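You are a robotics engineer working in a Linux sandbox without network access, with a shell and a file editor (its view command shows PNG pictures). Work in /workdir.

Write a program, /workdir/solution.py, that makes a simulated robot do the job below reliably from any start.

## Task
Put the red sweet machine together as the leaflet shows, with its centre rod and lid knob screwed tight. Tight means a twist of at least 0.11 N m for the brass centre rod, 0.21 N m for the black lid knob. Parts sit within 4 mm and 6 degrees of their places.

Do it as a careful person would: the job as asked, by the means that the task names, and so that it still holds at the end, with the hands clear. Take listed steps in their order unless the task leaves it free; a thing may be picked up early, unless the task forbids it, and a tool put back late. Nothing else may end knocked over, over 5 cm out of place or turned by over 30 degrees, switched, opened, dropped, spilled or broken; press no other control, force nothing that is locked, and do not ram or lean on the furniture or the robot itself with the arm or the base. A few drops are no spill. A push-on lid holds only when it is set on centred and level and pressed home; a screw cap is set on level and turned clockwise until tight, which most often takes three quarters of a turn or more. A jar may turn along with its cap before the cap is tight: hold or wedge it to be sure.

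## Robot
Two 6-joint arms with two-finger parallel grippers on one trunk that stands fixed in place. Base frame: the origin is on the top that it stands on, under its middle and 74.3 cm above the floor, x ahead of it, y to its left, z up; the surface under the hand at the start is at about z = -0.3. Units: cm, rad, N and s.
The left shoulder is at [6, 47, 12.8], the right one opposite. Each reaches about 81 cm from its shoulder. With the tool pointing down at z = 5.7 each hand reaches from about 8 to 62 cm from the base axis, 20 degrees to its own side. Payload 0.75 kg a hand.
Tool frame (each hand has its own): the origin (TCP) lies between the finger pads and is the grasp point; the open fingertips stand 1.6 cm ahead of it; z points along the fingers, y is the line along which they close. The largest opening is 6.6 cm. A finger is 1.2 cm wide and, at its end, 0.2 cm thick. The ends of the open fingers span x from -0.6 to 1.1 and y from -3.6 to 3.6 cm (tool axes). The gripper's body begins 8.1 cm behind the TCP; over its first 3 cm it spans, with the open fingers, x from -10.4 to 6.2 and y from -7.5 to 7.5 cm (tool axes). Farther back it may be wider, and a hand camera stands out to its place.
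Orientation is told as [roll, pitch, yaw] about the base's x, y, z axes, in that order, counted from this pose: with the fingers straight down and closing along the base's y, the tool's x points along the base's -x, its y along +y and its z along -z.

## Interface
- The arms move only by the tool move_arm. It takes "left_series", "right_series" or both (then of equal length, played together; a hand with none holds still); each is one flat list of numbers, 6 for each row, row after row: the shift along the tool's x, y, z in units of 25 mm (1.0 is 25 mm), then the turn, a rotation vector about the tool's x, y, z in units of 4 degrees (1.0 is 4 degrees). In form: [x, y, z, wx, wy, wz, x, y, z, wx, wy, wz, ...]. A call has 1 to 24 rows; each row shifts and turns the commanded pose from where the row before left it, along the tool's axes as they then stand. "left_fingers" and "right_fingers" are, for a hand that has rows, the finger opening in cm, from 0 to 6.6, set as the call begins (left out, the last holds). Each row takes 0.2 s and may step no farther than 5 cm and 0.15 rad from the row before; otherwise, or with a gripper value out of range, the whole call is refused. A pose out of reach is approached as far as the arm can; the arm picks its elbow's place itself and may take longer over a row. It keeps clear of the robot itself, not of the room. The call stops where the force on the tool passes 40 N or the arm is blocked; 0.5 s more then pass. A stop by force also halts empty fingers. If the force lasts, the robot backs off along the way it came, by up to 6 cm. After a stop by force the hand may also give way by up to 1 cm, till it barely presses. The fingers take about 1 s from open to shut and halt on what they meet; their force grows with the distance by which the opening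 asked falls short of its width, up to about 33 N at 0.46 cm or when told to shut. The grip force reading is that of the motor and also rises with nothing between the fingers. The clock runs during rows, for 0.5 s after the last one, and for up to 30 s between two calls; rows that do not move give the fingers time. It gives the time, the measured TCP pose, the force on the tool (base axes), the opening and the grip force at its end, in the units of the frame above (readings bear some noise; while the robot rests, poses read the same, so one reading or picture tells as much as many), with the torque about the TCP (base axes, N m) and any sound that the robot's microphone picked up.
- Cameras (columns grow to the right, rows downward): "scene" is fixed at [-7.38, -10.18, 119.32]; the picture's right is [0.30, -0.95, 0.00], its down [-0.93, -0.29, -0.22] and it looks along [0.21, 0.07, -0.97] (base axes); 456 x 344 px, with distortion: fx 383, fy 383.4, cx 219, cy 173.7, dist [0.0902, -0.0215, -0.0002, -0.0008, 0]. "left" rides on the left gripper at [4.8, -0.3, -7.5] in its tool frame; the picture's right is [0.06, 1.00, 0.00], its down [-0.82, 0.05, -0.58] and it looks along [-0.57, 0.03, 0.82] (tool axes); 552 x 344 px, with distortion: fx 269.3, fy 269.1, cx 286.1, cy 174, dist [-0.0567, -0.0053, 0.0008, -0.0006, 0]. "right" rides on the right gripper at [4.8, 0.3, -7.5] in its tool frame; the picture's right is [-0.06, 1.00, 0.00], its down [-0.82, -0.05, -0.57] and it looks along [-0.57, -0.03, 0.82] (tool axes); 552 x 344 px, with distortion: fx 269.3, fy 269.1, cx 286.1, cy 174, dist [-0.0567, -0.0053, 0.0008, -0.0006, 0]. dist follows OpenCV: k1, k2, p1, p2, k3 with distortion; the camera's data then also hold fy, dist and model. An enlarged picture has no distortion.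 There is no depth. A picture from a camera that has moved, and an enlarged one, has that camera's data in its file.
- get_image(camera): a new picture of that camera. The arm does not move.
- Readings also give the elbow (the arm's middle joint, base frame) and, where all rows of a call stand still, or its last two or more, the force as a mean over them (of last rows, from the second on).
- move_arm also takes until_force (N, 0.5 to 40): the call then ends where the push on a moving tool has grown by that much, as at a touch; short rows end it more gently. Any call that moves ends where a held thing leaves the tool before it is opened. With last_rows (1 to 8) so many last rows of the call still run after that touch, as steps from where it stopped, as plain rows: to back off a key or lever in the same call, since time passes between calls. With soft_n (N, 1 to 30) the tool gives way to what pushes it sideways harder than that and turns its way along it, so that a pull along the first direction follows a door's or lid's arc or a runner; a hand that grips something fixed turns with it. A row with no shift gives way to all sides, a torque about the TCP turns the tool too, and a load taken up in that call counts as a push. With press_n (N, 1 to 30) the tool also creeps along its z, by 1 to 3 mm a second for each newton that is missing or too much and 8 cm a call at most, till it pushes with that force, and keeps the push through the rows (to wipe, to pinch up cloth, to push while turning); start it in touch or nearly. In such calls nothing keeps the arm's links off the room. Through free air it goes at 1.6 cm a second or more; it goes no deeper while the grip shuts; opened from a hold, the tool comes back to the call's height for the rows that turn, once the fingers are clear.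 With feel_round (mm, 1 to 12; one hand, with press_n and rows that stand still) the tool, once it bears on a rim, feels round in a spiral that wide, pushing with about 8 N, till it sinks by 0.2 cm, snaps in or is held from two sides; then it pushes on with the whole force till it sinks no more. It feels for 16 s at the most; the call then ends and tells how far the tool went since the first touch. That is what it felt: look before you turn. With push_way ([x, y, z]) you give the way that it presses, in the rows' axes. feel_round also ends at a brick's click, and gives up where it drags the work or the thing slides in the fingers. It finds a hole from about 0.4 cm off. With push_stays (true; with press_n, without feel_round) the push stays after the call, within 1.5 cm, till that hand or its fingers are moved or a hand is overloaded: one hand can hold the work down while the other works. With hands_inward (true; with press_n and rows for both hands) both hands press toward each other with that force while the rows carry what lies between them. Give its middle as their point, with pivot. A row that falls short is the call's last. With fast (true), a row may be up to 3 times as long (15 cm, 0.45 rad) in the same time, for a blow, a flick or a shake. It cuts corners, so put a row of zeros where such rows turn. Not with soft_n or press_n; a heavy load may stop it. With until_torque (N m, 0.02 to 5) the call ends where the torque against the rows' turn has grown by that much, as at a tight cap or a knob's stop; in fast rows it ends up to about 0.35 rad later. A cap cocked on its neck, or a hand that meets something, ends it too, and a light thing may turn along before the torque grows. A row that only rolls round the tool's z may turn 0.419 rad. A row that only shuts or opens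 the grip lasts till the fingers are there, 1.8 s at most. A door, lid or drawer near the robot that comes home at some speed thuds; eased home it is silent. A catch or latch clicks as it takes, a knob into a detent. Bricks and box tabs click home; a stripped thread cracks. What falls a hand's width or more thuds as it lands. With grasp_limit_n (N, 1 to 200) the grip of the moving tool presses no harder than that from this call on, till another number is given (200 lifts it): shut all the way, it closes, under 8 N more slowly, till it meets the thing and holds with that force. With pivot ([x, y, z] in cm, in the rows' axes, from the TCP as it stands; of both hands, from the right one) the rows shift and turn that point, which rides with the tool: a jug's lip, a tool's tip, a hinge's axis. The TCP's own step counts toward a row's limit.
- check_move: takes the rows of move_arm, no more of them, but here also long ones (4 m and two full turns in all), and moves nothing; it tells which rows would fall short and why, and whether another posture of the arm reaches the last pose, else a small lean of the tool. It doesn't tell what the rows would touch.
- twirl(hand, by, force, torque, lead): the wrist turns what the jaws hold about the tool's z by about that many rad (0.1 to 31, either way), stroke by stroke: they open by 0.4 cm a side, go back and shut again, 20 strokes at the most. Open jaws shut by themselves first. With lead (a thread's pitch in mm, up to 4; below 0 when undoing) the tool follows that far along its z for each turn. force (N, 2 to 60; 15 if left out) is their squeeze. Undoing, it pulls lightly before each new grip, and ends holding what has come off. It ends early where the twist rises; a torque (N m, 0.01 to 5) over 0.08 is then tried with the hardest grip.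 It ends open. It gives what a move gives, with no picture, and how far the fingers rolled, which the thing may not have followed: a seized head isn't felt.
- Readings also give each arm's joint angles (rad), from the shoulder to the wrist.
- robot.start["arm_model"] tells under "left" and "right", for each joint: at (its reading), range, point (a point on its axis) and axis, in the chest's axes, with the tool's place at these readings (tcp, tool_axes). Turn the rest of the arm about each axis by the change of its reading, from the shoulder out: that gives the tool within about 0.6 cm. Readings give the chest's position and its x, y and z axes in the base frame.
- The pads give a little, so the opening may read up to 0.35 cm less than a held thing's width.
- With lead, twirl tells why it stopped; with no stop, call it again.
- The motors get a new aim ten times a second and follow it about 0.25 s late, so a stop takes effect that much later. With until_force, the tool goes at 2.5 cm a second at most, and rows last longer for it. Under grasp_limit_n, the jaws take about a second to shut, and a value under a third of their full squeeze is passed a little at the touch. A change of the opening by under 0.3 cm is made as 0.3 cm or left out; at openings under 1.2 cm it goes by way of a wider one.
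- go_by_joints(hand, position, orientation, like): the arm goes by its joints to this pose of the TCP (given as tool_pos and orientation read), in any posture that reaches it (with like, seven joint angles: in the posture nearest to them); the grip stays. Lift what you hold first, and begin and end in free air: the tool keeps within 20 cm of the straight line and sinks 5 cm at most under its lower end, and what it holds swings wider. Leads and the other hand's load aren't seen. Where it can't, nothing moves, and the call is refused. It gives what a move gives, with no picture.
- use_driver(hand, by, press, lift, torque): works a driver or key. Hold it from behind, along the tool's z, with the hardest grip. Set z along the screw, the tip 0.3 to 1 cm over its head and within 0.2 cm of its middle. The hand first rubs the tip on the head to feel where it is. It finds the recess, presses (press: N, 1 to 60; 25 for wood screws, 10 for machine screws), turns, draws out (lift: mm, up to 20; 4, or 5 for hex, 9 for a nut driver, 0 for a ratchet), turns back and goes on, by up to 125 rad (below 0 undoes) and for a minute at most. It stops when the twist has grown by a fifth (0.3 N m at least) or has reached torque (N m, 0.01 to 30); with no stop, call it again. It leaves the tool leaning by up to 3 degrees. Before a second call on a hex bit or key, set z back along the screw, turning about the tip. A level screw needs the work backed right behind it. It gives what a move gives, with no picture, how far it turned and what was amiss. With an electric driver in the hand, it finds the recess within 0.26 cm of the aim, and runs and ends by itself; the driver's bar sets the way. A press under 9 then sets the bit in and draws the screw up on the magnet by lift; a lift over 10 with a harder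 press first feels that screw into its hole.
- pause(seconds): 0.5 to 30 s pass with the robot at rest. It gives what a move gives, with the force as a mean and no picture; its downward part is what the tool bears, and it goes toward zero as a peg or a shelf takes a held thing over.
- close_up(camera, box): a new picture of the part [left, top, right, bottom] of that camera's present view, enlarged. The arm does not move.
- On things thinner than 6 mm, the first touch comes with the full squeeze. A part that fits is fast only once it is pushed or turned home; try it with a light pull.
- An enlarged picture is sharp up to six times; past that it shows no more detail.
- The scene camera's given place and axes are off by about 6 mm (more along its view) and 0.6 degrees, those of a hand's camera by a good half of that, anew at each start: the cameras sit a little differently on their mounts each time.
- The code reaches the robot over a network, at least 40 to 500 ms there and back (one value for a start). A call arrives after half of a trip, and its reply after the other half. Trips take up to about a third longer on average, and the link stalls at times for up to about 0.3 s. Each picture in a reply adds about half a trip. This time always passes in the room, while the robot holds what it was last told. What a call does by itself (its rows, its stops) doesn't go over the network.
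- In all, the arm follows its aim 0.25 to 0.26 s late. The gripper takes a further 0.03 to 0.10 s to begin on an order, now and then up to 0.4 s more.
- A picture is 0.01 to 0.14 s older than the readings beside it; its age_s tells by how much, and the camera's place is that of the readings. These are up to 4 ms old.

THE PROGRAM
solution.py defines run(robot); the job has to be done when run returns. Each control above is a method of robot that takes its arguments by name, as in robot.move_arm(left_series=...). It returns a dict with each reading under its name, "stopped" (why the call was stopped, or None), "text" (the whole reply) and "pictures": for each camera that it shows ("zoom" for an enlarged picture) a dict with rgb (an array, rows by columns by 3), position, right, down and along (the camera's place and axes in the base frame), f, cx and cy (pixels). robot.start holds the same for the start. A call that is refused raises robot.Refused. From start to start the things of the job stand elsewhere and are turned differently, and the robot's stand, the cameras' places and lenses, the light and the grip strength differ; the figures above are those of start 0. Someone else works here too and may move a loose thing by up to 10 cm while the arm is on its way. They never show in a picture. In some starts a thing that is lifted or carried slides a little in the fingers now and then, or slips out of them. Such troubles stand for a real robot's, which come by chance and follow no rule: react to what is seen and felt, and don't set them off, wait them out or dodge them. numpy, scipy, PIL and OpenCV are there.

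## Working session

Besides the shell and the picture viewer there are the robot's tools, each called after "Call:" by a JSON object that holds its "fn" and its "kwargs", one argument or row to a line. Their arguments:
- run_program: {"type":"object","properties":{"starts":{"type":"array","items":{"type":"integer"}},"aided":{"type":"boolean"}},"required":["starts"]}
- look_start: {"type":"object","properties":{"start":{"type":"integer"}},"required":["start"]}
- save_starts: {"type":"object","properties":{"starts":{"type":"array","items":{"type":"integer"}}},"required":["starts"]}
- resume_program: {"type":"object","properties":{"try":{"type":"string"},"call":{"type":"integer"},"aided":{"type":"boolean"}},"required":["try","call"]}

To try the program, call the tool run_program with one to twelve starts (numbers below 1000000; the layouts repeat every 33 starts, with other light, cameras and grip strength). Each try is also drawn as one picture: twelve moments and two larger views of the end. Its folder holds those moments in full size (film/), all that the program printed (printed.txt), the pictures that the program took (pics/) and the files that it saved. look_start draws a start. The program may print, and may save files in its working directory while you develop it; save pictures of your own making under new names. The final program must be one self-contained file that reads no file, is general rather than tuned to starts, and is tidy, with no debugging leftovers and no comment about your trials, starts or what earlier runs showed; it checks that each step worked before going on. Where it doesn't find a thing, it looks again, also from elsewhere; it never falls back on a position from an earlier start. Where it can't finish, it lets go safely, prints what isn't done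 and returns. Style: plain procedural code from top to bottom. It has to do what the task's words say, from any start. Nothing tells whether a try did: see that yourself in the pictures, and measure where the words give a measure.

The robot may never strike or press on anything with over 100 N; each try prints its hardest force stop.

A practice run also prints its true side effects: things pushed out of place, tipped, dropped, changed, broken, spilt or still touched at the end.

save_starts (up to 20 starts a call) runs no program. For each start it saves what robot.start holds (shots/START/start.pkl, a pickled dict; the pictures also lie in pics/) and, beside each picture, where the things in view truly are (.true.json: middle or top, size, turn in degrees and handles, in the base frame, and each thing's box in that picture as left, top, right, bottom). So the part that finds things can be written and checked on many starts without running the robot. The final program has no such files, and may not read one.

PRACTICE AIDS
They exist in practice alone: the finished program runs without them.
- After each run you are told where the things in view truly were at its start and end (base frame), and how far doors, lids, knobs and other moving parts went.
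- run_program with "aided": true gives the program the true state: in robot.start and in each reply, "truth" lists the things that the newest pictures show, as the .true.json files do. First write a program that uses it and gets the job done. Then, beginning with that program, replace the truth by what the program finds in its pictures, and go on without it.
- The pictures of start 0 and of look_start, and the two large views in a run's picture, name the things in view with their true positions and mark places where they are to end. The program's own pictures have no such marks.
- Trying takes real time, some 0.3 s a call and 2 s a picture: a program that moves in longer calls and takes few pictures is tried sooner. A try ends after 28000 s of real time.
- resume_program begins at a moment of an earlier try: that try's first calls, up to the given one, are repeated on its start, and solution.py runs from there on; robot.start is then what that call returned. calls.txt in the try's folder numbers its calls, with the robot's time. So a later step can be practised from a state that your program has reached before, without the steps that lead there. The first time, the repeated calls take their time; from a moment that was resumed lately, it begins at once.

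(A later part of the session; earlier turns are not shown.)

```bash
cd /workdir; cat dev/s3_motion.py; cat dev/dbg.py dev/off.py dev/none.py dev/e14.py; grep -l "slipped out" runs/*/printed.txt
```

```text
# ---------------------------------------------------------------- moving

class Trouble(Exception):
    """A step did not work out."""


PARKED = np.array([0, -0.55, 1.55, 0, 1.95, 0])
STIFFNESS = np.array([4300, 26500, 22700, 7800, 3700, 1000])  # N cm per rad


def take_readings(reply):
    """Joint readings are coarse; the finer reading of the TCP sharpens them."""
    for hand, arm in ARM.items():
        if hand + "_tool_pos" in reply:
            q = np.delete(reply[hand + "_joint angles"], 2) * MIRROR[hand]
            J = jacobian(q)[:3]
            miss = reply[hand + "_tool_pos"] - (SHOULDER[hand] @ chain(q)[0])[:3, 3]
            arm["q"] = q + J.T @ np.linalg.solve(J @ J.T + 150 * np.eye(3), miss)
            arm["width"] = reply[hand + "_grip_width"]
    return reply


def give(q):
    """How far each joint sags under the arm's weight, and how far it trails its command while it moves."""
    T, points, axes = chain(q)
    spans = T[:3, 3] + points[3] - 2 * points
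    spans[1] += points[2]
    levers = -np.cross(axes, spans)[:, 2] / 100
    return (levers * (0, 0.0165, 0.015, 0.055, 0.025, 0),
            np.abs(levers) * (0, 0.0117, 0.0115, 0, 0, 0) + (0.0018, 0.0001, 0.0001, 0.0015, 0.0023, 0.003))


def anchor(robot, hand):
    """Make the commanded pose known, by sending the arm to where it stands. Relative steps add up small errors."""
    arm = ARM[hand]
    command = arm["q"] - give(arm["q"])[0]
    T = SHOULDER[hand] @ chain(command)[0]
    try:
        take_readings(robot.go_by_joints(hand=hand, position=T[:3, 3].tolist(),
                                         orientation=Rotation.from_matrix((T @ DOWN)[:3, :3]).as_euler("xyz").tolist(),
                                         like=np.insert(command * MIRROR[hand], 2, 0).tolist()))
        arm.update(command=command, calls=0)
    except robot.Refused as refusal:
        print(f"The {hand} arm goes on by relative steps:", refusal)


def play(robot, hand, commands, **options):
    """Send joint commands as rows of tool steps, and check that the arm follows and keeps its load."""
    arm = ARM[hand]
    for first in range(0, len(commands), 24):
        rows = []
        for command in commands[first:first + 24]:
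            step = inv(chain(arm["command"])[0]) @ chain(command)[0]
            rows += (step[:3, 3] / 2.5).tolist() + (np.degrees(rotvec(step)) / 4).tolist()
            arm["command"] = command
        try:
            reply = take_readings(robot.move_arm(**{hand + "_series": rows}, **options))
        except robot.Refused as refusal:
            reply = {"stopped": refusal}
        lag = apart(tool(hand), tool(hand, arm["command"] + give(arm["q"])[0]))[0]
        stopped = reply["stopped"] or (lag > 3.5 and "it fell short of its aim")
        arm["calls"] += 1
        if stopped:
            arm.update(command=arm["q"], calls=np.inf)
        if arm["held"] and ("left the tool" in str(stopped) or arm["width"] < 0.06):
            name = arm["held"]
            THING[name].update(pose=pose_of(name), lost=True)
            arm["held"] = None
            raise Trouble(f"the {name} has slipped out of the fingers")
        if stopped:
            THING["body"]["lost"] = True
            raise Trouble(f"the {hand} arm stopped: {stopped}")
    return reply


def follow(robot, hand, path, press=0.0, **options):
    """Run through joint readings, leading each joint by what it loses to weight and friction. Push down by press N."""
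    arm = ARM[hand]
    if arm["calls"] > 15 and not press:
        anchor(robot, hand)
    start = turning_point = arm["q"]
    commands = []
    for q in path:
        sag, friction = give(q)
        push = -press * jacobian(q)[2] / STIFFNESS
        moved = np.abs(q - turning_point) > 0.0008
        arm["way"] = np.select([moved, np.abs(push) > 0.001], [np.sign(q - turning_point), np.sign(push)], arm["way"])
        turning_point = np.where(moved, q, turning_point)
        commands.append(q - sag + arm["way"] * friction * arm["drag"] + arm["trim"] + push)
    reply = play(robot, hand, commands, **options)
    if not press:
        lag = 0.15 * (np.abs(path[-1] - start) > 0.02) * np.clip(path[-1] - arm["q"], -0.006, 0.006)
        arm["trim"] = np.clip(arm["trim"] + lag, -0.008, 0.008)
        arm["drag"] = np.clip(arm["drag"] + lag * arm["way"] / friction, 0.7, 1.3)
    return reply


def line(hand, A, B, pace):
    distance, angle = apart(A, B)
    count = int(max(distance / pace, angle / min(0.12, 0.1 * pace))) + 1
    path = [joints(hand, between(A, B, (i + 1) / count)) for i in range(count)]
    if any(q is None for q in path) or np.abs(np.diff([joints(hand, A)] + path, axis=0)).max() > 1:
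        raise Trouble(f"a straight move of the {hand} hand is out of reach")
    return path


def glide(robot, hand, *poses, pace=1.0, **options):
    """Move the tool along straight lines, by at most pace per row."""
    stops = (tool(hand),) + poses
    return follow(robot, hand, [q for A, B in zip(stops, poses) for q in line(hand, A, B, pace)], **options)


def nudge(robot, hand, step):
    """Shift the command without turning it. A tiny roll to and fro makes the arm take up even the smallest step."""
    now = tool(hand, ARM[hand]["command"])
    commands = line(hand, now, frame(step) @ now, 0.3)
    return play(robot, hand, commands + [commands[-1] + (0, 0, 0, 0, 0, 0.0014), commands[-1]])


def settle(robot, hand, T, within=0.1):
    """Bring the fingertips closely to their place, without forcing them there."""
    for limit in (1.3, 1.1, 0.9, 0.9, 0.9):
        miss = apply(T, (0, 0, 1)) - apply(tool(hand), (0, 0, 1))
        if np.abs(miss).max() < within:
            return
        if np.abs(miss).max() > limit:
            raise Trouble(f"something is in the way of the {hand} hand")
        nudge(robot, hand, miss * (0.6, 0.6, 0.9))


def set_fingers(robot, hand, width, rows=3, **options):
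    return play(robot, hand, [ARM[hand]["command"]] * rows, **{hand + "_fingers": float(min(width, OPEN))}, **options)


def joint_steps(a, b, pace):
    """Postures on the straight way from a to b, such that nothing moves much farther than pace between them."""
    probes = [chain(a + (b - a) * share)[0] for share in np.linspace(0, 1, 5)]
    length = 4 * max(max(distance, 28 * angle) for distance, angle in map(apart, probes, probes[1:]))
    count = int(max(length, 15 * np.abs(b - a).max()) / pace) + 1
    return [a + (b - a) * (i + 1) / count for i in range(count)]


def route(hand, goal, margins=(2.5, 1.5)):
    """Postures that lead to the goal clear of everything, by the widest of these margins that can be kept. Or None."""
    start = ARM[hand]["q"]
    ends = [(tool(hand, q), clearance(hand, q) - 0.15) for q in (start, goal)]
    checked = {}

    def is_free(q):
        T = tool(hand, q)
        needed = min(margins[0], *(gap + 0.2 * max(0, apart(T, end)[0] - 3) for end, gap in ends))
        return wrist_radius(q) > 5 and clearance(hand, q) >= needed

    def is_open(a, b):
        key = a.tobytes() + b.tobytes()
        if key not in checked:
            steps = joint_steps(a, b, 2.0)
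            checked[key] = all(map(is_free, steps[::-4] + steps))
        return checked[key]

    def exits(q):
        T = tool(hand, q)
        lifts = [shift(z=z) for z in (3, 7, 14)] + [shift(*DICE.uniform(-z, z, 2), z) for z in (5, 10)]
        moved = [joints(hand, pose) for pose in [lift @ T for lift in lifts] + [T @ shift(z=-6)]]
        raised = [q - (0, angle, 0, 0, -angle, 0) for angle in (0.15, 0.35)]
        inside = [np.clip(p, LOWEST, HIGHEST) for p in moved + raised if p is not None]
        return [p for p in inside if np.abs(p - q).max() < 1 and is_open(q, p)]

    if is_open(start, goal):
        return [goal]
    outs, ins = [[]] + [[q] for q in exits(start)], [[]] + [[q] for q in exits(goal)]
    middles = [[], [PARKED], ARM[hand]["trail"]]
    for _ in range(30):
        q = start + (goal - start) * DICE.uniform(0, 1, 6)
        q[:3] += DICE.uniform((-0.4, -0.8, -0.5), (0.4, 0, 0.5))
        middles.append([np.clip(q, LOWEST, HIGHEST)])
    paths = [[start] + out + middle + back + [goal] for out in outs for middle in middles for back in ins]
    for path in sorted(paths, key=lambda p: np.linalg.norm(np.diff(p, axis=0) * (3, 3, 2, 1, 1, 1), axis=1).sum()):
        if all(map(is_open, path, path[1:])):
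            return path[1:]
    return route(hand, goal, margins[1:]) if margins[1:] else None


def travel(robot, hand, goal, stops=None):
    """Go to a posture through free air, by these stops if its route is known."""
    arm = ARM[hand]
    if goal is None:
        raise Trouble(f"a pose is out of the {hand} arm's reach")
    if np.abs(goal - arm["q"]).max() < 0.02:
        return
    stops = stops or route(hand, goal)
    if not stops:
        raise Trouble(f"no clear way for the {hand} arm")
    starts, path = [arm["q"]] + stops[:-1], []
    arm["trail"] = [] if goal is PARKED else starts[::-1] + arm["trail"][:8]
    for a, b in zip(starts, stops):
        steps = joint_steps(a, b, 3.0 if arm["held"] else 3.4)
        path += [(2 * a + steps[0]) / 3] + steps[:-1] + [(2 * b + ([a] + steps)[-2]) / 3, b]
    follow(robot, hand, path)


def park(robot, hand):
    travel(robot, hand, PARKED)
    if not ARM[hand]["held"] and ARM[hand]["width"] < OPEN - 0.4:
        set_fingers(robot, hand, OPEN, 1)



# ======== dev only
import pickle,base64,time,traceback,builtins,os
np.set_printoptions(suppress=True,linewidth=200)
DBG=dict(calls=0,n=0,truth=[],save=True,seen={},t0=time.time(),fits=[])
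LOG=open('log.txt','w')
class Spy:
    def __init__(s,r): s.r=r; s.start=r.start; s.Refused=r.Refused; s.note(r.start)
    def note(s,rep):
        if rep.get('truth') and rep.get('pictures'):
            DBG['truth']=rep['truth']
            for t in rep['truth']:
                DBG['seen'][t['name'],tuple(np.round(np.array(t['centre'])/2)) if ('corner' in t['name'] or 'window' in t['name']) else 0]=t
                if 'body' in t['name']: DBG['B']=true_poses([t],0)['body'][0]
    def __getattr__(s,k):
        def f(**a):
            DBG['calls']+=1; rep=getattr(s.r,k)(**a); DBG['last']=rep; s.note(rep)
            if rep.get('stopped'): say('STOP',rep['stopped'])
            for l in rep['text'].splitlines():
                if 'sound' in l.lower() or 'heard' in l.lower(): say('SOUND',l)
            return rep
        return f
def say(*a): builtins.print('[%d]'%DBG['calls'],*[np.round(x,2) if isinstance(x,(np.ndarray,float,tuple)) else x for x in a],flush=True,file=LOG)
def print(*a): say('PRINT',*a); builtins.print('[%d]'%DBG['calls'],*a)
def six(T): return '(%.2f %.2f %.2f|%.1f %.1f %.1f)'%(*T[:3,3],*np.degrees(rotvec(T)))
def checkpoint(label):
    pickle.dump((ARM,THING,SCENE,SIGHTINGS,DBG['calls']),open('state_%d.pkl'%DBG['calls'],'wb')); say('CHECKPOINT',label,'t=%d real=%d'%(DBG['last'].get('time',0),time.time()-DBG['t0']))
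def restore():
    a,t,s,si,c=pickle.loads(base64.b64decode(STATE)); ARM.update(a); THING.update(t); SCENE.update(s); SIGHTINGS[:]=si; DBG['calls']=c
def overlay(view,items,label,k=2):
    im=cv2.resize(np.clip(view['tone']*1.05,0,255).astype(np.uint8)[...,::-1],None,fx=k,fy=k,interpolation=cv2.INTER_CUBIC).copy()
    for name,T,col in items:
        for p in visible_edges(view,name,T)[1]: cv2.circle(im,tuple(int(v) for v in ((p+.5)*k-.5)*8),10,col,-1,cv2.LINE_AA,3)
    DBG['n']+=1; cv2.imwrite('o%04d_%03d_%s.jpg'%(DBG['calls'],DBG['n'],label.replace(' ','')),im)
def slim(views): return [dict({k:v for k,v in w.items() if isinstance(k,str) and k!='tone'}) for w in views]
def dump(label,name,views):
    pickle.dump((name,slim(views),ARM,dict(THING,**({name:dict(THING[name],poses=DBG.get('poses'))} if label=='rest' else {})),SCENE,list(DBG['seen'].values()) if label=='survey' else DBG['truth'],DBG.get('B')),open('d%04d_%s.pkl'%(DBG['calls'],label),'wb'))
def true_now(name):
    """true pose of the thing of this kind nearest to the belief, in my world via the body"""
    Ts=[pose_of('body')@inv(DBG['B'])@T for T in true_poses(DBG['truth'],0).get(kind_of(name),[])] if 'B' in DBG else []
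    return min(Ts,key=lambda T:apart(T,pose_of(name))[0],default=None)
def versus(name):
    if 'B' not in DBG: return ''
    k=kind_of(name); key=[s for s,v in KINDS.items() if v==k][0]
    mine=apply(inv(pose_of('body'))@pose_of(name),(0,-1.31,2.75) if k=='coin plate' else middle_of(k))
    c=[(apply(inv(DBG['B']),t['centre']),t) for t in DBG['truth'] if key in t['name']]
    if not c: return 'no truth'
    p,t=min(c,key=lambda c:np.linalg.norm(c[0]-mine))
    return 'TRUE %s yaw %d tilt %s  err %s'%(p.round(2),(t['yaw']-np.degrees(yaw_of(DBG['B']))+180)%360-180,t['tilt'],(mine-p).round(2))
def wrap(fn):
    old=globals()[fn.__name__[1:]]; globals()[fn.__name__[1:]]=lambda *a,**k: fn(old,*a,**k)
@wrap
def _make_view(old,camera,picture): return dict(old(camera,picture),local=1,rgb=cv2.imencode('.jpg',picture['rgb'],[1,97,cv2.IMWRITE_JPEG_SAMPLING_FACTOR,cv2.IMWRITE_JPEG_SAMPLING_FACTOR_444])[1])
@wrap
def _refine(old,name,T,views,spread,about=None,span=0.4):
    f=old(name,T,views,spread,about,span); DBG['fit']=(name,T,f,views); DBG['fits'].append('%s:%.2f/%d'%(name[:2],f['share'],f['count'])); return f
def fits(): s=' '.join(DBG['fits'][-9:]); DBG['fits']=[]; return s
def show(name,before,views,label):
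    for v in views: overlay(v,[(name,before,(0,0,255)),(name,pose_of(name),(0,255,0))],label+name)
@wrap
def _fit_held(old,name,views): dump('held',name,views); return old(name,views)
@wrap
def _fit_resting(old,name,poses,views): DBG['poses']=poses; dump('rest',name,views); return old(name,poses,views)
@wrap
def _survey(old,robot,area,count): v=old(robot,area,count); say('SURVEY',area[0],count); dump('survey',None,v); return v
def off_truth(kind,T):
    if 'B' not in DBG: return -1
    Ts=[pose_of('body')@inv(DBG['B'])@X for X in true_poses(DBG['seen'].values(),0).get(kind,[])]
    return min([np.linalg.norm((apply(X,middle_of(kind))-apply(T,middle_of(kind)))[:2]) for X in Ts],default=-1)
@wrap
def _guesses(old,name,views,area):
    for s,T in old(name,views,area): say('guess',name,'%.2f@%.1f'%(s,off_truth(kind_of(name),T))); yield s,T
@wrap
def _confirm(old,robot,name,T):
    fits(); ok=old(robot,name,T); F=DBG['fit'][2]['pose']; say('  confirm',name,ok,fits(),'off %.2f'%off_truth(kind_of(name),F))
    for v in DBG['fit'][3]: overlay(v,[(name,T,(0,0,255)),(name,F,(0,255,0))],'conf'+name)
    return ok
@wrap
def _solve_calibration(old):
    r=old(); say('  calib',SIGHTINGS[-1][0],fits()[-24:],r.round(1)[-5:]); return r
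@wrap
def _calibrate(old,robot,hand,*a):
    r=old(robot,hand,*a); say('CALIB',hand,r,six(pose_of('body')),six(DBG['B']) if 'B' in DBG else ''); return r
@wrap
def _find_front(old,views): r=old(views); say('FRONT',six(pose_of('body')),six(DBG['B']) if 'B' in DBG else '')
def measured(label,name,call):
    T=pose_of(name); fits(); M=frame(middle_of(kind_of(name)))
    try: return call()
    finally:
        say(label,name,fits(),six(inv(T@M)@pose_of(name)@M),versus(name))
        if DBG['fit'][0]==name: show(name,T,DBG['fit'][3],label)
@wrap
def _look_again(old,robot,hand,name,earlier): return measured('look',name,lambda:old(robot,hand,name,earlier))
@wrap
def _measure_hold(old,robot,hand,goal): return measured('hold',ARM[hand]['held'],lambda:old(robot,hand,goal))
@wrap
def _inspect(old,robot,hand,name,goal):
    try: return measured('inspect',name,lambda:old(robot,hand,name,goal))
    finally: say('  off goal',six(inv(pose_of('body')@goal)@DBG['fit'][2]['pose'])); dump('insp',name,DBG['fit'][3])
@wrap
def _pick(old,robot,hand,name,grasp): say('PICK',name,hand,'tilt',grasp['tilt'],apply(grasp['pose'],(0,0,1))); return old(robot,hand,name,grasp)
@wrap
def _grips(old,hand,grasp): say('  width',ARM[hand]['width']); return old(hand,grasp)
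@wrap
def _settle(old,robot,hand,T,*a):
    m=np.abs(apply(T,(0,0,1))-apply(tool(hand),(0,0,1))).max()
    try: old(robot,hand,T,*a)
    finally:
        if not DBG.get('screwing') or m>0.5: say('  settled',six(inv(T)@tool(hand)),'from %.2f'%m)
@wrap
def _anchor(old,robot,hand):
    T=tool(hand); old(robot,hand); d=apart(T,tool(hand))[0]
    if d>0.25: say('  ANCHOR moved',d,ARM[hand]['q'])
@wrap
def _nudge(old,robot,hand,step,**k):
    r=old(robot,hand,step,**k)
    if 'aim' in DBG: o=apply(inv(DBG['aim']),pose_of(ARM[hand]['held'])[:3,3]); DBG['low'].append('(%d %d %.2f|%.0f)'%(o[0]*100,o[1]*100,o[2],r[hand+'_wrist_force'][2]))
    return r
@wrap
def _lower(old,robot,hand,aim,*a,**k):
    DBG.update(aim=aim,low=[])
    try: return old(robot,hand,aim,*a,**k)
    finally: del DBG['aim']; say('  low',''.join(DBG['low']))
@wrap
def _move_body(old,T):
    if DBG.get('ready'): say('BODY MOVED',six(inv(pose_of('body'))@T))
    old(T)
@wrap
def _follow(old,robot,hand,path,press=0,**o):
    q=ARM[hand]['q']; r=old(robot,hand,path,press,**o)
    if press:
        e=apply(inv(tool(hand,path[-1])),apply(tool(hand),(0,0,1)))-(0,0,1); DBG.setdefault('st',[]).append('%d(%d %d %d)'%(100*r[hand+'_wrist_torque'][2],*(100*e)))
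    elif DBG.get('st'): say('  stroke %.1f'%THING[DBG['screwing']]['turned'],' '.join(DBG.pop('st')))
    return r
MOT=open('motion.txt','w')
@wrap
def _play(old,robot,hand,commands,**o):
    a=ARM[hand]; q0=a['q']; r=old(robot,hand,commands,**o)
    builtins.print(DBG['calls'],HANDS.index(hand),int('aim' in DBG),int(bool(a['held'])),*np.round(np.r_[a['command'],a['q'],q0,a['way'],r[hand+'_wrist_force'],r[hand+'_wrist_torque']],4),file=MOT,flush=True); return r
@wrap
def _plan_strokes(old,name): p=old(name); DBG['screwing']=name; say('SCREW',name,p[0],p[1]['tilt'],len(p[2])); return p
@wrap
def _persist(old,robot,*a): DBG.update(ready=len(a)>1,screwing=None); old(robot,*a); checkpoint(a[1] if len(a)>1 else 'bearings')
@wrap
def _run(old,robot):
    try: old(Spy(robot))
    except Exception: builtins.print('\n'.join(l for l in traceback.format_exc().splitlines() if '^^' not in l and 'lambda' not in l)[-500:])
"""offline helpers: exec this, then load(dumpfile) -> name, views, truth, B"""
import glob,pickle,sys,time,json,os
for f in sorted(glob.glob('s[0-9]_*.py'))+['truth.py']: exec(compile(open(f).read(),f,'exec'))
from mont import mont
np.set_printoptions(suppress=True,linewidth=200,precision=2)
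def revive(v):
    rgb=cv2.imdecode(v['rgb'],1)
    if 'local' not in v: v=dict(v,blocks=(apply(inv(v['pose']),v['blocks'][0]),v['blocks'][1]))
    return dict(v,rgb=rgb,tone=cv2.GaussianBlur(16*np.sqrt(rgb.astype(np.float32)+4),(0,0),0.8))
def load(f):
    name,views,a,t,s,truth,B=pickle.load(open(f,'rb'))
    for d,n in ((ARM,a),(THING,t),(SCENE,s)): d.clear(); d.update(n)
    return name,[revive(v) for v in views],truth,B
def drawn(view,items,k=2):
    im=cv2.resize(np.clip(view['tone']*1.05,0,255).astype(np.uint8)[...,::-1],None,fx=k,fy=k,interpolation=cv2.INTER_CUBIC).copy()
    for name,T,col in items:
        for p in visible_edges(view,name,T)[1]: cv2.circle(im,tuple(int(v) for v in ((p+.5)*k-.5)*8),10,col,-1,cv2.LINE_AA,3)
    return im
def err(name,T,truth,B):
    k=kind_of(name); key=[s for s,v in KINDS.items() if v==k][0]
    mine=apply(inv(pose_of('body'))@T,(0,-1.31,2.75) if k=='coin plate' else middle_of(k))
    c=[mine-apply(inv(B),t['centre']) for t in truth if key in t['name']]
    return min(c,key=np.linalg.norm,default=np.full(3,np.nan))
def dumps(pattern,kinds=None):
    for f in sorted(glob.glob('../runs/'+pattern+'.pkl')):
        n=pickle.load(open(f,'rb'))[0]
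        if kinds is None or n.rstrip(' 1234') in kinds: yield (f[8:-4].replace('_start','/'),)+load(f)
# coin plate only; the program is told that it lies upside down, so it really turns it over, and has to notice
@wrap
def _find_parts(old,robot):
    r=old(robot); set_pose('coin plate',pose_of('coin plate')@UPSIDE_DOWN); return r
@wrap
def _lacks_slot(old,name,views): r=old(name,views); print('lacks slot',r); return r
@wrap
def _advance(old,robot,kind,place):
    if kind!='coin plate': raise RuntimeError('end of test')
    return old(robot,kind,place)
runs/038_start99/printed.txt
runs/039_start109/printed.txt
runs/039_start110/printed.txt
runs/040_start25/printed.txt
runs/041_start131/printed.txt
runs/042_start146/printed.txt
runs/042_start147/printed.txt
```

```bash
cd /workdir; for r in 038_start99 039_start109 039_start110 040_start25 041_start131; do echo "== $r"; grep -n -B6 -A8 "slipped out" runs/$r/log.txt | cut -c1-190 | grep -v calib; done; for r in 042_start146 042_start147; do echo == $r; grep -n -i -B3 -A1 "left the\|stop" runs/$r/calls.txt | cut -c1-200 | head -12; done; cat dev/truth.py
```

```text
== 038_start99
263-[1103] PICK lid right tilt 8 [0.  0.  2.1]
264-[1105] look lid li:0.94/154 li:0.95/155 li:0.94/154 li:0.94/154 li:0.95/155 li:0.93/153 li:0.95/155 (0.10 -0.02 0.03|-0.3 -0.0 0.1) TRUE [-10.6   41.6    1.35] yaw -23 tilt 0  err [0.2  
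265-[1108] look lid li:0.83/219 li:0.81/81 li:0.82/82 li:0.83/83 li:0.81/81 li:0.83/83 li:0.81/81 (-0.06 0.01 -0.11|0.1 -0.0 -0.2) TRUE [-10.6   41.6    1.35] yaw -23 tilt 0  err [ 0.24  0.0
266-[1111]   settled (0.01 -0.06 -0.01|0.0 0.2 0.3) from 0.05
267-[1112]   width 3.53
268-[1115] STOP stopped in row 1 (right hand): the held thing left the tool; the commanded pose is now the measured one
269:[1115] PRINT Trying again: the lid has slipped out of the fingers
270-[1138] SURVEY [ 38. -45.   0.] 3
271-[1138] guess lid 0.06@0.2
272-[1142]   confirm lid False li:0.10/18 li:0.12/20 li:0.11/19 li:0.43/83 li:0.33/65 li:0.43/83 li:0.40/78 li:0.38/75 li:0.40/78 off 1.19
273-[1142] guess lid 0.38@0.3
274-[1146]   confirm lid True li:0.95/158 li:0.94/157 li:0.94/157 li:0.89/172 li:0.88/171 li:0.87/169 li:0.89/173 li:0.89/172 li:0.90/174 off 0.22
275-[1146] PICK lid right tilt 8 [0.  0.  2.1]
276-[1148] look lid li:0.88/134 li:0.87/133 li:0.83/127 li:0.86/131 li:0.85/130 li:0.86/132 li:0.84/129 (0.05 -0.05 0.08|-0.0 -0.1 0.0) TRUE [-10.59  41.7    1.35] yaw -24 tilt 0  err [0.16 
277-[1153] look lid li:0.75/189 li:0.80/79 li:0.80/79 li:0.81/80 li:0.81/80 li:0.81/80 li:0.83/82 (-0.03 0.08 -0.05|0.1 -0.2 -0.1) TRUE [-10.59  41.7    1.35] yaw -24 tilt 0  err [ 0.25  0.0
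== 039_start109
324-[1334] PICK lid right tilt 16 [0.   0.   2.16]
325-[1336] look lid li:0.99/138 li:0.99/137 li:0.99/138 li:0.99/138 li:0.99/137 li:0.99/137 li:0.99/138 (-0.02 0.17 0.10|0.2 -0.1 -0.1) TRUE [-23.62  37.52   1.45] yaw -14 tilt 0  err [-0.16
326-[1339] look lid li:0.67/166 li:0.87/93 li:0.87/93 li:0.89/95 li:0.30/33 li:0.71/77 li:0.86/92 (0.01 -0.15 -0.02|0.2 0.1 -0.2) TRUE [-23.62  37.52   1.45] yaw -14 tilt 0  err [-0.32 -0.14
327-[1343]   settled (-0.03 -0.05 -0.03|-0.1 0.0 -0.2) from 0.05
328-[1344]   width 3.55
329-[1346] STOP stopped in row 8 (right hand): the held thing left the tool; the commanded pose is now the measured one
330:[1346] PRINT Trying again: the lid has slipped out of the fingers
331-[1368] SURVEY [ 48. -25.   0.] 3
332-[1368] guess lid 0.04@3.7
333-[1372]   confirm lid False li:0.11/21 li:0.13/24 li:0.10/19 li:0.05/8 li:0.05/8 li:0.05/8 li:0.05/8 li:0.06/10 li:0.03/5 off 4.42
334-[1372] guess lid 0.36@0.2
335-[1376]   confirm lid True li:0.64/102 li:0.97/158 li:0.96/157 li:0.98/166 li:0.98/165 li:0.98/166 li:0.99/167 li:0.98/166 li:0.98/166 off 0.33
336-[1376] PICK lid right tilt 16 [0.   0.   2.16]
337-[1378] look lid li:0.98/169 li:0.98/168 li:0.98/168 li:0.98/169 li:0.98/168 li:0.98/169 li:0.98/168 (0.03 -0.02 0.00|-0.2 -0.0 0.0) TRUE [-29.61  32.42   1.45] yaw -19 tilt 0  err [-0.3 
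338-[1381] look lid li:0.93/260 li:0.95/103 li:0.95/103 li:0.96/104 li:0.95/103 li:0.97/105 li:0.96/104 (-0.00 -0.03 0.00|0.1 -0.0 -0.1) TRUE [-29.61  32.42   1.45] yaw -19 tilt 0  err [-0.3
== 039_start110
58-[171] look coin plate co:0.87/89 co:0.89/91 co:0.88/90 co:0.86/88 co:0.87/89 co:0.87/89 co:0.86/88 (0.08 -0.02 0.07|-0.1 -0.1 -0.0) TRUE [ 18.68 -25.76   1.45] yaw 74 tilt 40  err [ 0.08 
59-[174] look coin plate co:0.79/140 co:0.97/74 co:0.97/74 co:0.99/75 co:0.97/74 co:0.91/69 co:0.91/69 (0.07 0.05 -0.06|0.3 0.3 0.1) TRUE [ 18.68 -25.76   1.45] yaw 74 tilt 40  err [ 0.03 -0
60-[177]   settled (0.04 0.00 -0.08|0.0 0.1 0.1) from 0.08
61-[178]   width 5.89
62-[180] STOP stopped in row 9 (right hand): the held thing left the tool; the commanded pose is now the measured one
63-[180] SOUND heard: thud
64:[180] PRINT Trying again: the coin plate has slipped out of the fingers
65-[201] SURVEY [17. -4.  0.] 3
66-[201] guess coin plate 0.09@8.7
67-[205]   confirm coin plate False co:0.32/27 co:0.21/18 co:0.16/13 co:0.28/22 co:0.15/13 co:0.13/13 co:0.19/18 co:0.23/16 co:0.26/17 off 8.20
68-[205] guess coin plate 0.33@0.3
69-[209]   confirm coin plate True co:0.59/57 co:0.82/80 co:0.82/80 co:0.95/78 co:0.94/77 co:0.95/78 co:0.95/78 co:0.96/79 co:0.95/78 off 0.10
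70-[209] PICK coin plate right tilt 8 [0.  0.  4.7]
71-[211] look coin plate co:0.75/76 co:0.75/77 co:0.75/77 co:0.76/78 co:0.73/74 co:0.75/77 co:0.74/75 (-0.03 0.08 -0.12|0.3 0.3 -0.4) TRUE [ 16.48 -18.06   1.55] yaw -53 tilt 141  err [-0.05
72-[215] look coin plate co:0.85/151 co:0.92/70 co:0.93/71 co:0.93/71 co:0.92/70 co:0.91/69 co:0.92/70 (0.01 -0.01 0.08|0.2 -0.3 0.1) TRUE [ 16.48 -18.06   1.55] yaw -53 tilt 141  err [-0.01
== 040_start25
73-[238] PICK coin plate right tilt -83 [0.   0.   2.75]
74-[240] look coin plate co:0.92/79 co:0.92/79 co:0.92/79 co:0.92/79 co:0.92/79 co:0.92/79 co:0.92/79 (-0.10 0.03 0.01|2.3 -0.4 -0.7) TRUE [-19.01 -19.31   1.55] yaw -95 tilt 141  err [ 0.15
75-[243] look coin plate co:0.88/150 co:0.90/76 co:0.90/76 co:0.94/79 co:0.87/73 co:0.88/74 co:0.90/76 (0.02 0.01 0.04|-1.0 0.1 0.4) TRUE [-19.01 -19.31   1.55] yaw -95 tilt 141  err [ 0.12 
76-[248]   settled (0.03 -0.03 0.07|-0.1 -0.3 -0.5) from 0.12
77-[249]   width 5.88
78-[251] STOP stopped in row 7 (right hand): the held thing left the tool; the commanded pose is now the measured one
79:[251] PRINT Trying again: the coin plate has slipped out of the fingers
80-[272] SURVEY [  9. -18.   0.] 3
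81-[272] guess coin plate 0.08@2.5
82-[276]   confirm coin plate False co:0.24/24 co:0.19/19 co:0.15/13 co:0.05/5 co:0.04/4 co:0.05/5 co:0.04/4 co:0.05/5 co:0.04/4 off 2.71
83-[276] guess coin plate 0.34@0.3
84-[281]   confirm coin plate True co:0.88/90 co:0.91/93 co:0.86/88 co:0.91/93 co:0.91/93 co:0.91/93 co:0.91/93 co:0.91/93 co:0.91/93 off 0.08
85-[281] PICK coin plate right tilt 8 [0.  0.  4.7]
86-[283] look coin plate co:0.94/79 co:0.94/79 co:0.94/79 co:0.94/79 co:0.94/79 co:0.94/79 co:0.94/79 (0.03 -0.02 0.00|0.1 0.0 0.0) TRUE [-19.06 -21.01   1.55] yaw -93 tilt 141  err [ 0.09 -
87-[287] look coin plate co:0.85/135 co:0.89/67 co:0.89/67 co:0.89/67 co:0.89/67 co:0.91/68 co:0.89/67 (-0.02 0.03 0.01|0.2 -0.3 0.0) TRUE [-19.06 -21.01   1.55] yaw -93 tilt 141  err [ 0.07
== 041_start131
57-[170] PICK coin plate right tilt 55 [0.  0.  4.7]
58-[172] look coin plate co:0.76/78 co:0.77/79 co:0.75/77 co:0.76/78 co:0.78/80 co:0.76/78 co:0.77/79 (-0.07 0.01 -0.00|0.2 0.5 -0.3) TRUE [17.79 14.89  1.45] yaw 7 tilt 40  err [-0.19  0.23
59-[175] look coin plate co:0.72/134 co:0.90/76 co:0.83/70 co:0.90/76 co:0.90/76 co:0.90/76 co:0.90/76 (0.06 0.05 0.06|-0.1 -0.7 0.1) TRUE [17.79 14.89  1.45] yaw 7 tilt 40  err [-0.13  0.23
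60-[179]   settled (-0.02 -0.04 -0.07|0.2 0.2 -0.1) from 0.12
61-[180]   width 5.87
62-[183] STOP stopped in row 24 (right hand): the held thing left the tool; the commanded pose is now the measured one
63:[183] PRINT Trying again: the coin plate has slipped out of the fingers
64-[184] STOP stopped (right hand): the held thing left the tool; the commanded pose is now the measured one
65-[204] SURVEY [ 44. -34.   0.] 3
66-[204] guess coin plate 0.07@3.4
67-[208]   confirm coin plate False co:0.17/17 co:0.19/19 co:0.17/17 co:0.10/10 co:0.09/9 co:0.09/9 co:0.13/13 co:0.12/12 co:0.11/11 off 3.29
68-[208] guess coin plate 0.20@0.4
69-[212]   confirm coin plate False co:0.11/8 co:0.19/14 co:0.19/14 co:0.49/39 co:0.46/37 co:0.49/39 co:0.46/37 co:0.49/39 co:0.47/38 off 1.07
70-[212] guess coin plate 0.17@3.0
71-[216]   confirm coin plate False co:0.17/17 co:0.13/13 co:0.12/12 co:0.34/35 co:0.21/21 co:0.29/30 co:0.29/30 co:0.21/21 co:0.30/31 off 1.99
== 042_start146
== 042_start147
KINDS={'body':'body','coin':'coin plate','wheel':'wheel','stirrer':'stirrer','rod':'rod','corner post':'post','window':'pane','red lid':'lid','knob':'knob','post rack':'post rack','pane rack':'pane rack','leaflet':'leaflet'}
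def true_poses(things,z0):
    out={}
    for t in things:
        k=[v for s,v in KINDS.items() if s in t['name']][0]; c=np.array(t['centre'])-[0,0,z0]
        T=frame(c)@turn(z=np.radians(t['yaw']))
        if k=='coin plate': T=T@turn(x=np.radians(t['tilt']))@shift(y=1.31)
        if k=='body': T=T@shift(y=1.7)
        out.setdefault(k,[]).append(T@shift(z=-t['size'][2]/2))
    return out
def load_truth(things,z0):
    THING['room']=dict(kind='room',pose=np.eye(4))
    for k,Ts in true_poses(things,z0).items():
        for i,T in enumerate(Ts): THING[k+(' %d'%(i+1) if k in('post','pane') else '')]=dict(kind=k,pose=T)
```

```bash
cd /workdir/dev; cat mont.py; ls ../runs/041_start131/ | grep -i "coin" | head -20; ls ../runs/041_start130/ | grep -i "coin" | head -20; cat mock.py | head -90; cat plan_flip.py
```

```text
import sys,cv2,glob,numpy as np,os
def mont(ims,cols,out='/workdir/pics/m.png',w=None,gain=1.0,labels=None):
    w=w or ims[0].shape[1]; h=int(w*ims[0].shape[0]/ims[0].shape[1]); o=[]
    for k,i in enumerate(ims):
        s=min(w/i.shape[1],h/i.shape[0]); j=cv2.resize(i,(int(i.shape[1]*s),int(i.shape[0]*s)),interpolation=cv2.INTER_AREA if s<1 else cv2.INTER_CUBIC)
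        c=np.zeros((h,w,3),np.uint8); c[:j.shape[0],:j.shape[1]]=j
        if gain!=1: c=(255*(c/255.)**(1/gain)).astype(np.uint8)
        if labels: cv2.putText(c,str(labels[k]),(3,14),0,0.5,(0,255,255),1)
        o.append(c)
    while len(o)%cols: o.append(np.zeros((h,w,3),np.uint8))
    cv2.imwrite(out,np.vstack([np.hstack(o[i:i+cols]) for i in range(0,len(o),cols)]))
if __name__=='__main__':
    os.path.exists('/workdir/pics/m.png') and os.remove('/workdir/pics/m.png')
    cols,w=int(sys.argv[1]),int(sys.argv[2]); fs=sys.argv[3:]
    mont([cv2.imread(f) for f in fs],cols,w=w,gain=1.4,labels=[os.path.basename(f)[:-4] for f in fs])
o0158_015_confcoinplate.jpg
o0172_018_lookcoinplate.jpg
o0175_019_lookcoinplate.jpg
o0208_020_confcoinplate.jpg
o0212_021_confcoinplate.jpg
o0216_022_confcoinplate.jpg
o0220_023_confcoinplate.jpg
o0263_024_confcoinplate.jpg
o0267_025_confcoinplate.jpg
o0276_026_confcoinplate.jpg
o0282_027_confcoinplate.jpg
o0325_028_confcoinplate.jpg
o0330_029_confcoinplate.jpg
o0335_030_confcoinplate.jpg
o0341_031_confcoinplate.jpg
o0380_032_confcoinplate.jpg
o0385_033_confcoinplate.jpg
o0390_034_confcoinplate.jpg
o0394_035_confcoinplate.jpg
o0435_036_confcoinplate.jpg
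o0156_015_confcoinplate.jpg
o0173_018_lookcoinplate.jpg
o0177_019_lookcoinplate.jpg
o0204_020_holdcoinplate.jpg
o0204_021_holdcoinplate.jpg
o0204_022_holdcoinplate.jpg
o0236_023_inspectcoinplate.jpg
o0236_024_inspectcoinplate.jpg
"""mock.py starts... : control flow + planning on a perfect kinematic robot, no vision"""
import json,time,sys,glob,pickle,traceback
for f in sorted(glob.glob('s[0-9]_*.py'))+['truth.py']: exec(compile(open(f).read(),f,'exec'))
M={}
def take_readings(r,old=take_readings): return old(r) if 'time' in r else r
def anchor(robot,hand): ARM[hand]['calls']=0
def give(q): return np.zeros(6),np.zeros(6)+1e-6
STIFFNESS=STIFFNESS*1e3
def play(robot,hand,commands,**o):
    a=ARM[hand]; M['calls']+=(len(commands)+23)//24; M['rows']+=len(commands)
    for c in commands:
        d,an=apart(chain(a['command'])[0],chain(c)[0]); a['command']=c
        if d>4.6 or an>.145: print('  BIG ROW',round(d,1),round(an,3),traceback.extract_stack()[-3].name)
    a['q']=commands[-1]; M['q3']=max(M.get('q3',0),max(c[2] for c in commands))
    if hand+'_fingers' in o: a['width']=o[hand+'_fingers'] or M['w']
    t=[t['turned'] for t in (THING['rod'],THING['knob']) if 'turned' in t]
    return {'stopped':None,hand+'_wrist_force':[0,0,0],hand+'_wrist_torque':[0,0,.3*bool(t and t[-1]>25)]}
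def photograph(robot,camera,points=None,margin=1): M['pics']+=1; return sight(camera)
def match(name,poses,shifts,views,pitch): return 1,pose_of(name)
def refine(name,T,views,spread,about=None,span=.4):
    n=sum(len(visible_edges(v,name,T)[0]) for v in views)
    if n<20 and traceback.extract_stack()[-2].name!='fit_machine': print('  FEW',name,n,traceback.extract_stack()[-2].name)
    return dict(pose=T,share=1,count=n,information=np.eye(6))
def pick(robot,hand,name,grasp,old=pick): M["picks"]=M.get("picks","")+" %s%s%d"%(name[:2],hand[0].upper(),grasp["tilt"]); M.update(w=grasp['width'],turn=0); return old(robot,hand,name,grasp)
def lower(robot,hand,aim,entry,floor,*a,old=lower,**k): return old(robot,hand,aim,entry,max(floor,0),*a,**k)
def find_lost_things(robot): pass
def lacks_slot(*a): return False
def calibrate_arms(robot): return True
def find_parts(robot):
    for h in HANDS: c=NOMINAL.copy(); c[14]=-z0; set_calibration(h,c)
    load_truth(th,z0); THING.setdefault('leaflet',dict(kind='leaflet',pose=upright(66,0,-np.pi/2)))
    for k in SEAT:
        for i in range(4 if k in('post','pane') else 1):
            n=k+(' %d'%(i+1))*(k in('post','pane'))
            if n not in THING: THING[n]=dict(kind=k,pose=None); THING[n]['pose']=frame(free_spots(n)[0][:3,3])
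    for n,t in THING.items():
        t.update(tried=[],doubts=0)
        if t['kind'] in SEAT: t['pose']=shift(z=DICE.uniform(-.25,.1))@t['pose']
    for h in HANDS: park(robot,h)
    return True
for s in map(int,sys.argv[1:]):
    th=max((json.load(open('../shots/%d/pics/000_%s.true.json'%(s,c)))['things'] for c in ('scene','left','right')),key=len)
    z0=th[0]['foot_top_z'][0]; THING.clear(); t0=time.time(); M.update(calls=0,rows=0,pics=0)
    class R: start=pickle.load(open('../shots/%d/start.pkl'%s,'rb'))
    print('start',s); run(R); print('  ',M['calls'],'calls',M['rows'],'rows',M.pop("picks"),'q3 %.2f'%M.pop('q3'),flush=True)
"""plan_only.py starts... : planning alone, with random arm errors and shoves; parts are teleported"""
import json,time,sys,glob,pickle,traceback,os
for f in sorted(glob.glob('s[0-9]_*.py'))+['truth.py']: exec(compile(open(f).read(),f,'exec'))
LOG=[]
def park(robot,hand): ARM[hand]['q']=PARKED; ARM[hand]['width']=ARM[hand]['width'] if ARM[hand]['held'] else OPEN
def travel(robot,hand,q,stops=None): ARM[hand]['q']=q
def pick(robot,hand,name,grasp):
    LOG.append('%s%s%d'%(name[:2],hand[0].upper(),grasp['tilt'])+('x'*int(abs(apply(grasp['pose'],(0,0,1))[0])>3)))
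    T=pose_of(name); g=holder(name); THING[name]['pose']=T
    if g: ARM[g]['held']=None; park(robot,g)
    else: THING[name]['home']=T
    ARM[hand].update(q=joints(hand,pick_poses(kind_of(name),T,grasp)[0 if g else 3]),held=name,grip=inv(grasp['pose']),grasp=grasp,width=grasp['width'])
def carry_over(robot,hand,place):
    b=best_goal(ARM[hand]['held'],place,hand,ARM[hand]['grasp'])
    if not b: raise Trouble('hold no good')
    if b[0]>2.5: LOG.append('(%.1f)'%b[0])
    return b[1]
def measure_hold(robot,hand,goal):
    a=ARM[hand]; n=a["held"]
    if n=="coin plate" and not THING[n].get("fl"):
        THING[n]["fl"]=1; set_pose(n,pose_of(n)@UPSIDE_DOWN); a["grasp"]=dict(a["grasp"],pose=inv(a["grip"]),away=back_off(n,inv(a["grip"]))); raise Trouble("flip")
for k in list(SEAT)[1:]: pass
def insert(*a): pass
def release(robot,hand): ARM[hand]['held']=None; park(robot,hand)
def set_down(robot,hand,spot): n=ARM[hand]['held']; release(robot,hand); set_pose(n,spot); LOG.append('_')
def inspect(robot,hand,name,goal): THING[name].update(pose=pose_of('body')@goal@twist(DICE.normal(0,1,6)*(.05,.05,.03,.004,.004,.01)),fitted=True)
def screw_tight(robot,name):
    p=plan_strokes(name); LOG.append('[%s%d/%d]'%(p[0][0].upper(),p[1]['tilt'],len(p[2]))); THING[name]['pose']=shift(z=-THREAD)@THING[name]['pose']; return True
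def find_lost_things(robot): pass
def get_clear(robot,hand): park(robot,hand)
def let_go(robot): pass
def places(kind,old=places): return old(kind) if kind=='coin plate' else []
TWIST.clear()
def calibrate_arms(robot): return True
def find_parts(robot):
    for h in HANDS:
        c=NOMINAL+PLAY*G.normal(0,1,18); c[14]=G.uniform(0,1.1); set_calibration(h,c)
    load_truth(th,z0); THING.setdefault('leaflet',dict(kind='leaflet',pose=upright(66,0,-np.pi/2)))
    for k in SEAT:
        for i in range(4 if k in('post','pane') else 1):
            n=k+(' %d'%(i+1))*(k in('post','pane'))
            if n not in THING: THING[n]=dict(kind=k,pose=None); THING[n]['pose']=frame(free_spots(n)[0][:3,3])
    S=shift(*G.normal(0,.3,2))
    for n,t in THING.items():
        t.update(tried=[],doubts=0)
        if n!='room' and t['pose'] is not None: t['pose']=S@t['pose']
        if t['kind'] in SEAT: t['pose']=shift(*G.normal(0,.1,2),G.uniform(-.25,.1))@t['pose']
    if os.environ.get('SHOVE'):
        for n in ('coin plate','wheel','stirrer','rod','lid','knob'):
            for _ in range(30):
                a=G.uniform(0,6.3); d=G.uniform(4,10); T=pose_of(n); C=frame(T[:3,3]*(1,1,0)); T=shift(d*np.cos(a),d*np.sin(a))@C@turn(z=G.uniform(-.6,.6))@inv(C)@T
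                P=apply(T,SKIN[n]); P[:,2]=np.maximum(P[:,2],1.6)
                if free_space(P,(n,)).min()>1.5: THING[n]['pose']=T; THING[n]['at']=T[:2,3].round(0); break
    for h in HANDS: park(robot,h)
    return True
def print(*a):
    if 'assembled' not in a[0]: LOG.append('\n   !!'+' '.join(map(str,a))+str([(n,t.get('at')) for n,t in THING.items() if n in str(a)][:1])) if 'Trying' not in a[0] else LOG.append('?')
for s in map(int,sys.argv[1:]):
    G=np.random.default_rng(s); l=s%33
    th=max((json.load(open('../shots/%d/pics/000_%s.true.json'%(l,c)))['things'] for c in ('scene','left','right')),key=len)
    z0=th[0]['foot_top_z'][0]; THING.clear(); t0=time.time(); LOG.clear()
    class R: start=pickle.load(open('../shots/%d/start.pkl'%l,'rb'))
    run(R); sys.stdout.write('%d/%d n=%d %ds %s\n'%(s,l,sum(x[0].isalpha() for x in LOG),time.time()-t0,' '.join(LOG))); sys.stdout.flush()
```

```bash
cd /workdir/dev; python3 mont.py 3 420 ../runs/041_start130/o0204_02*_holdcoin* ../runs/041_start130/o0236*coin* ../runs/041_start130/o0173*coin*
```

```text
(no output)
```

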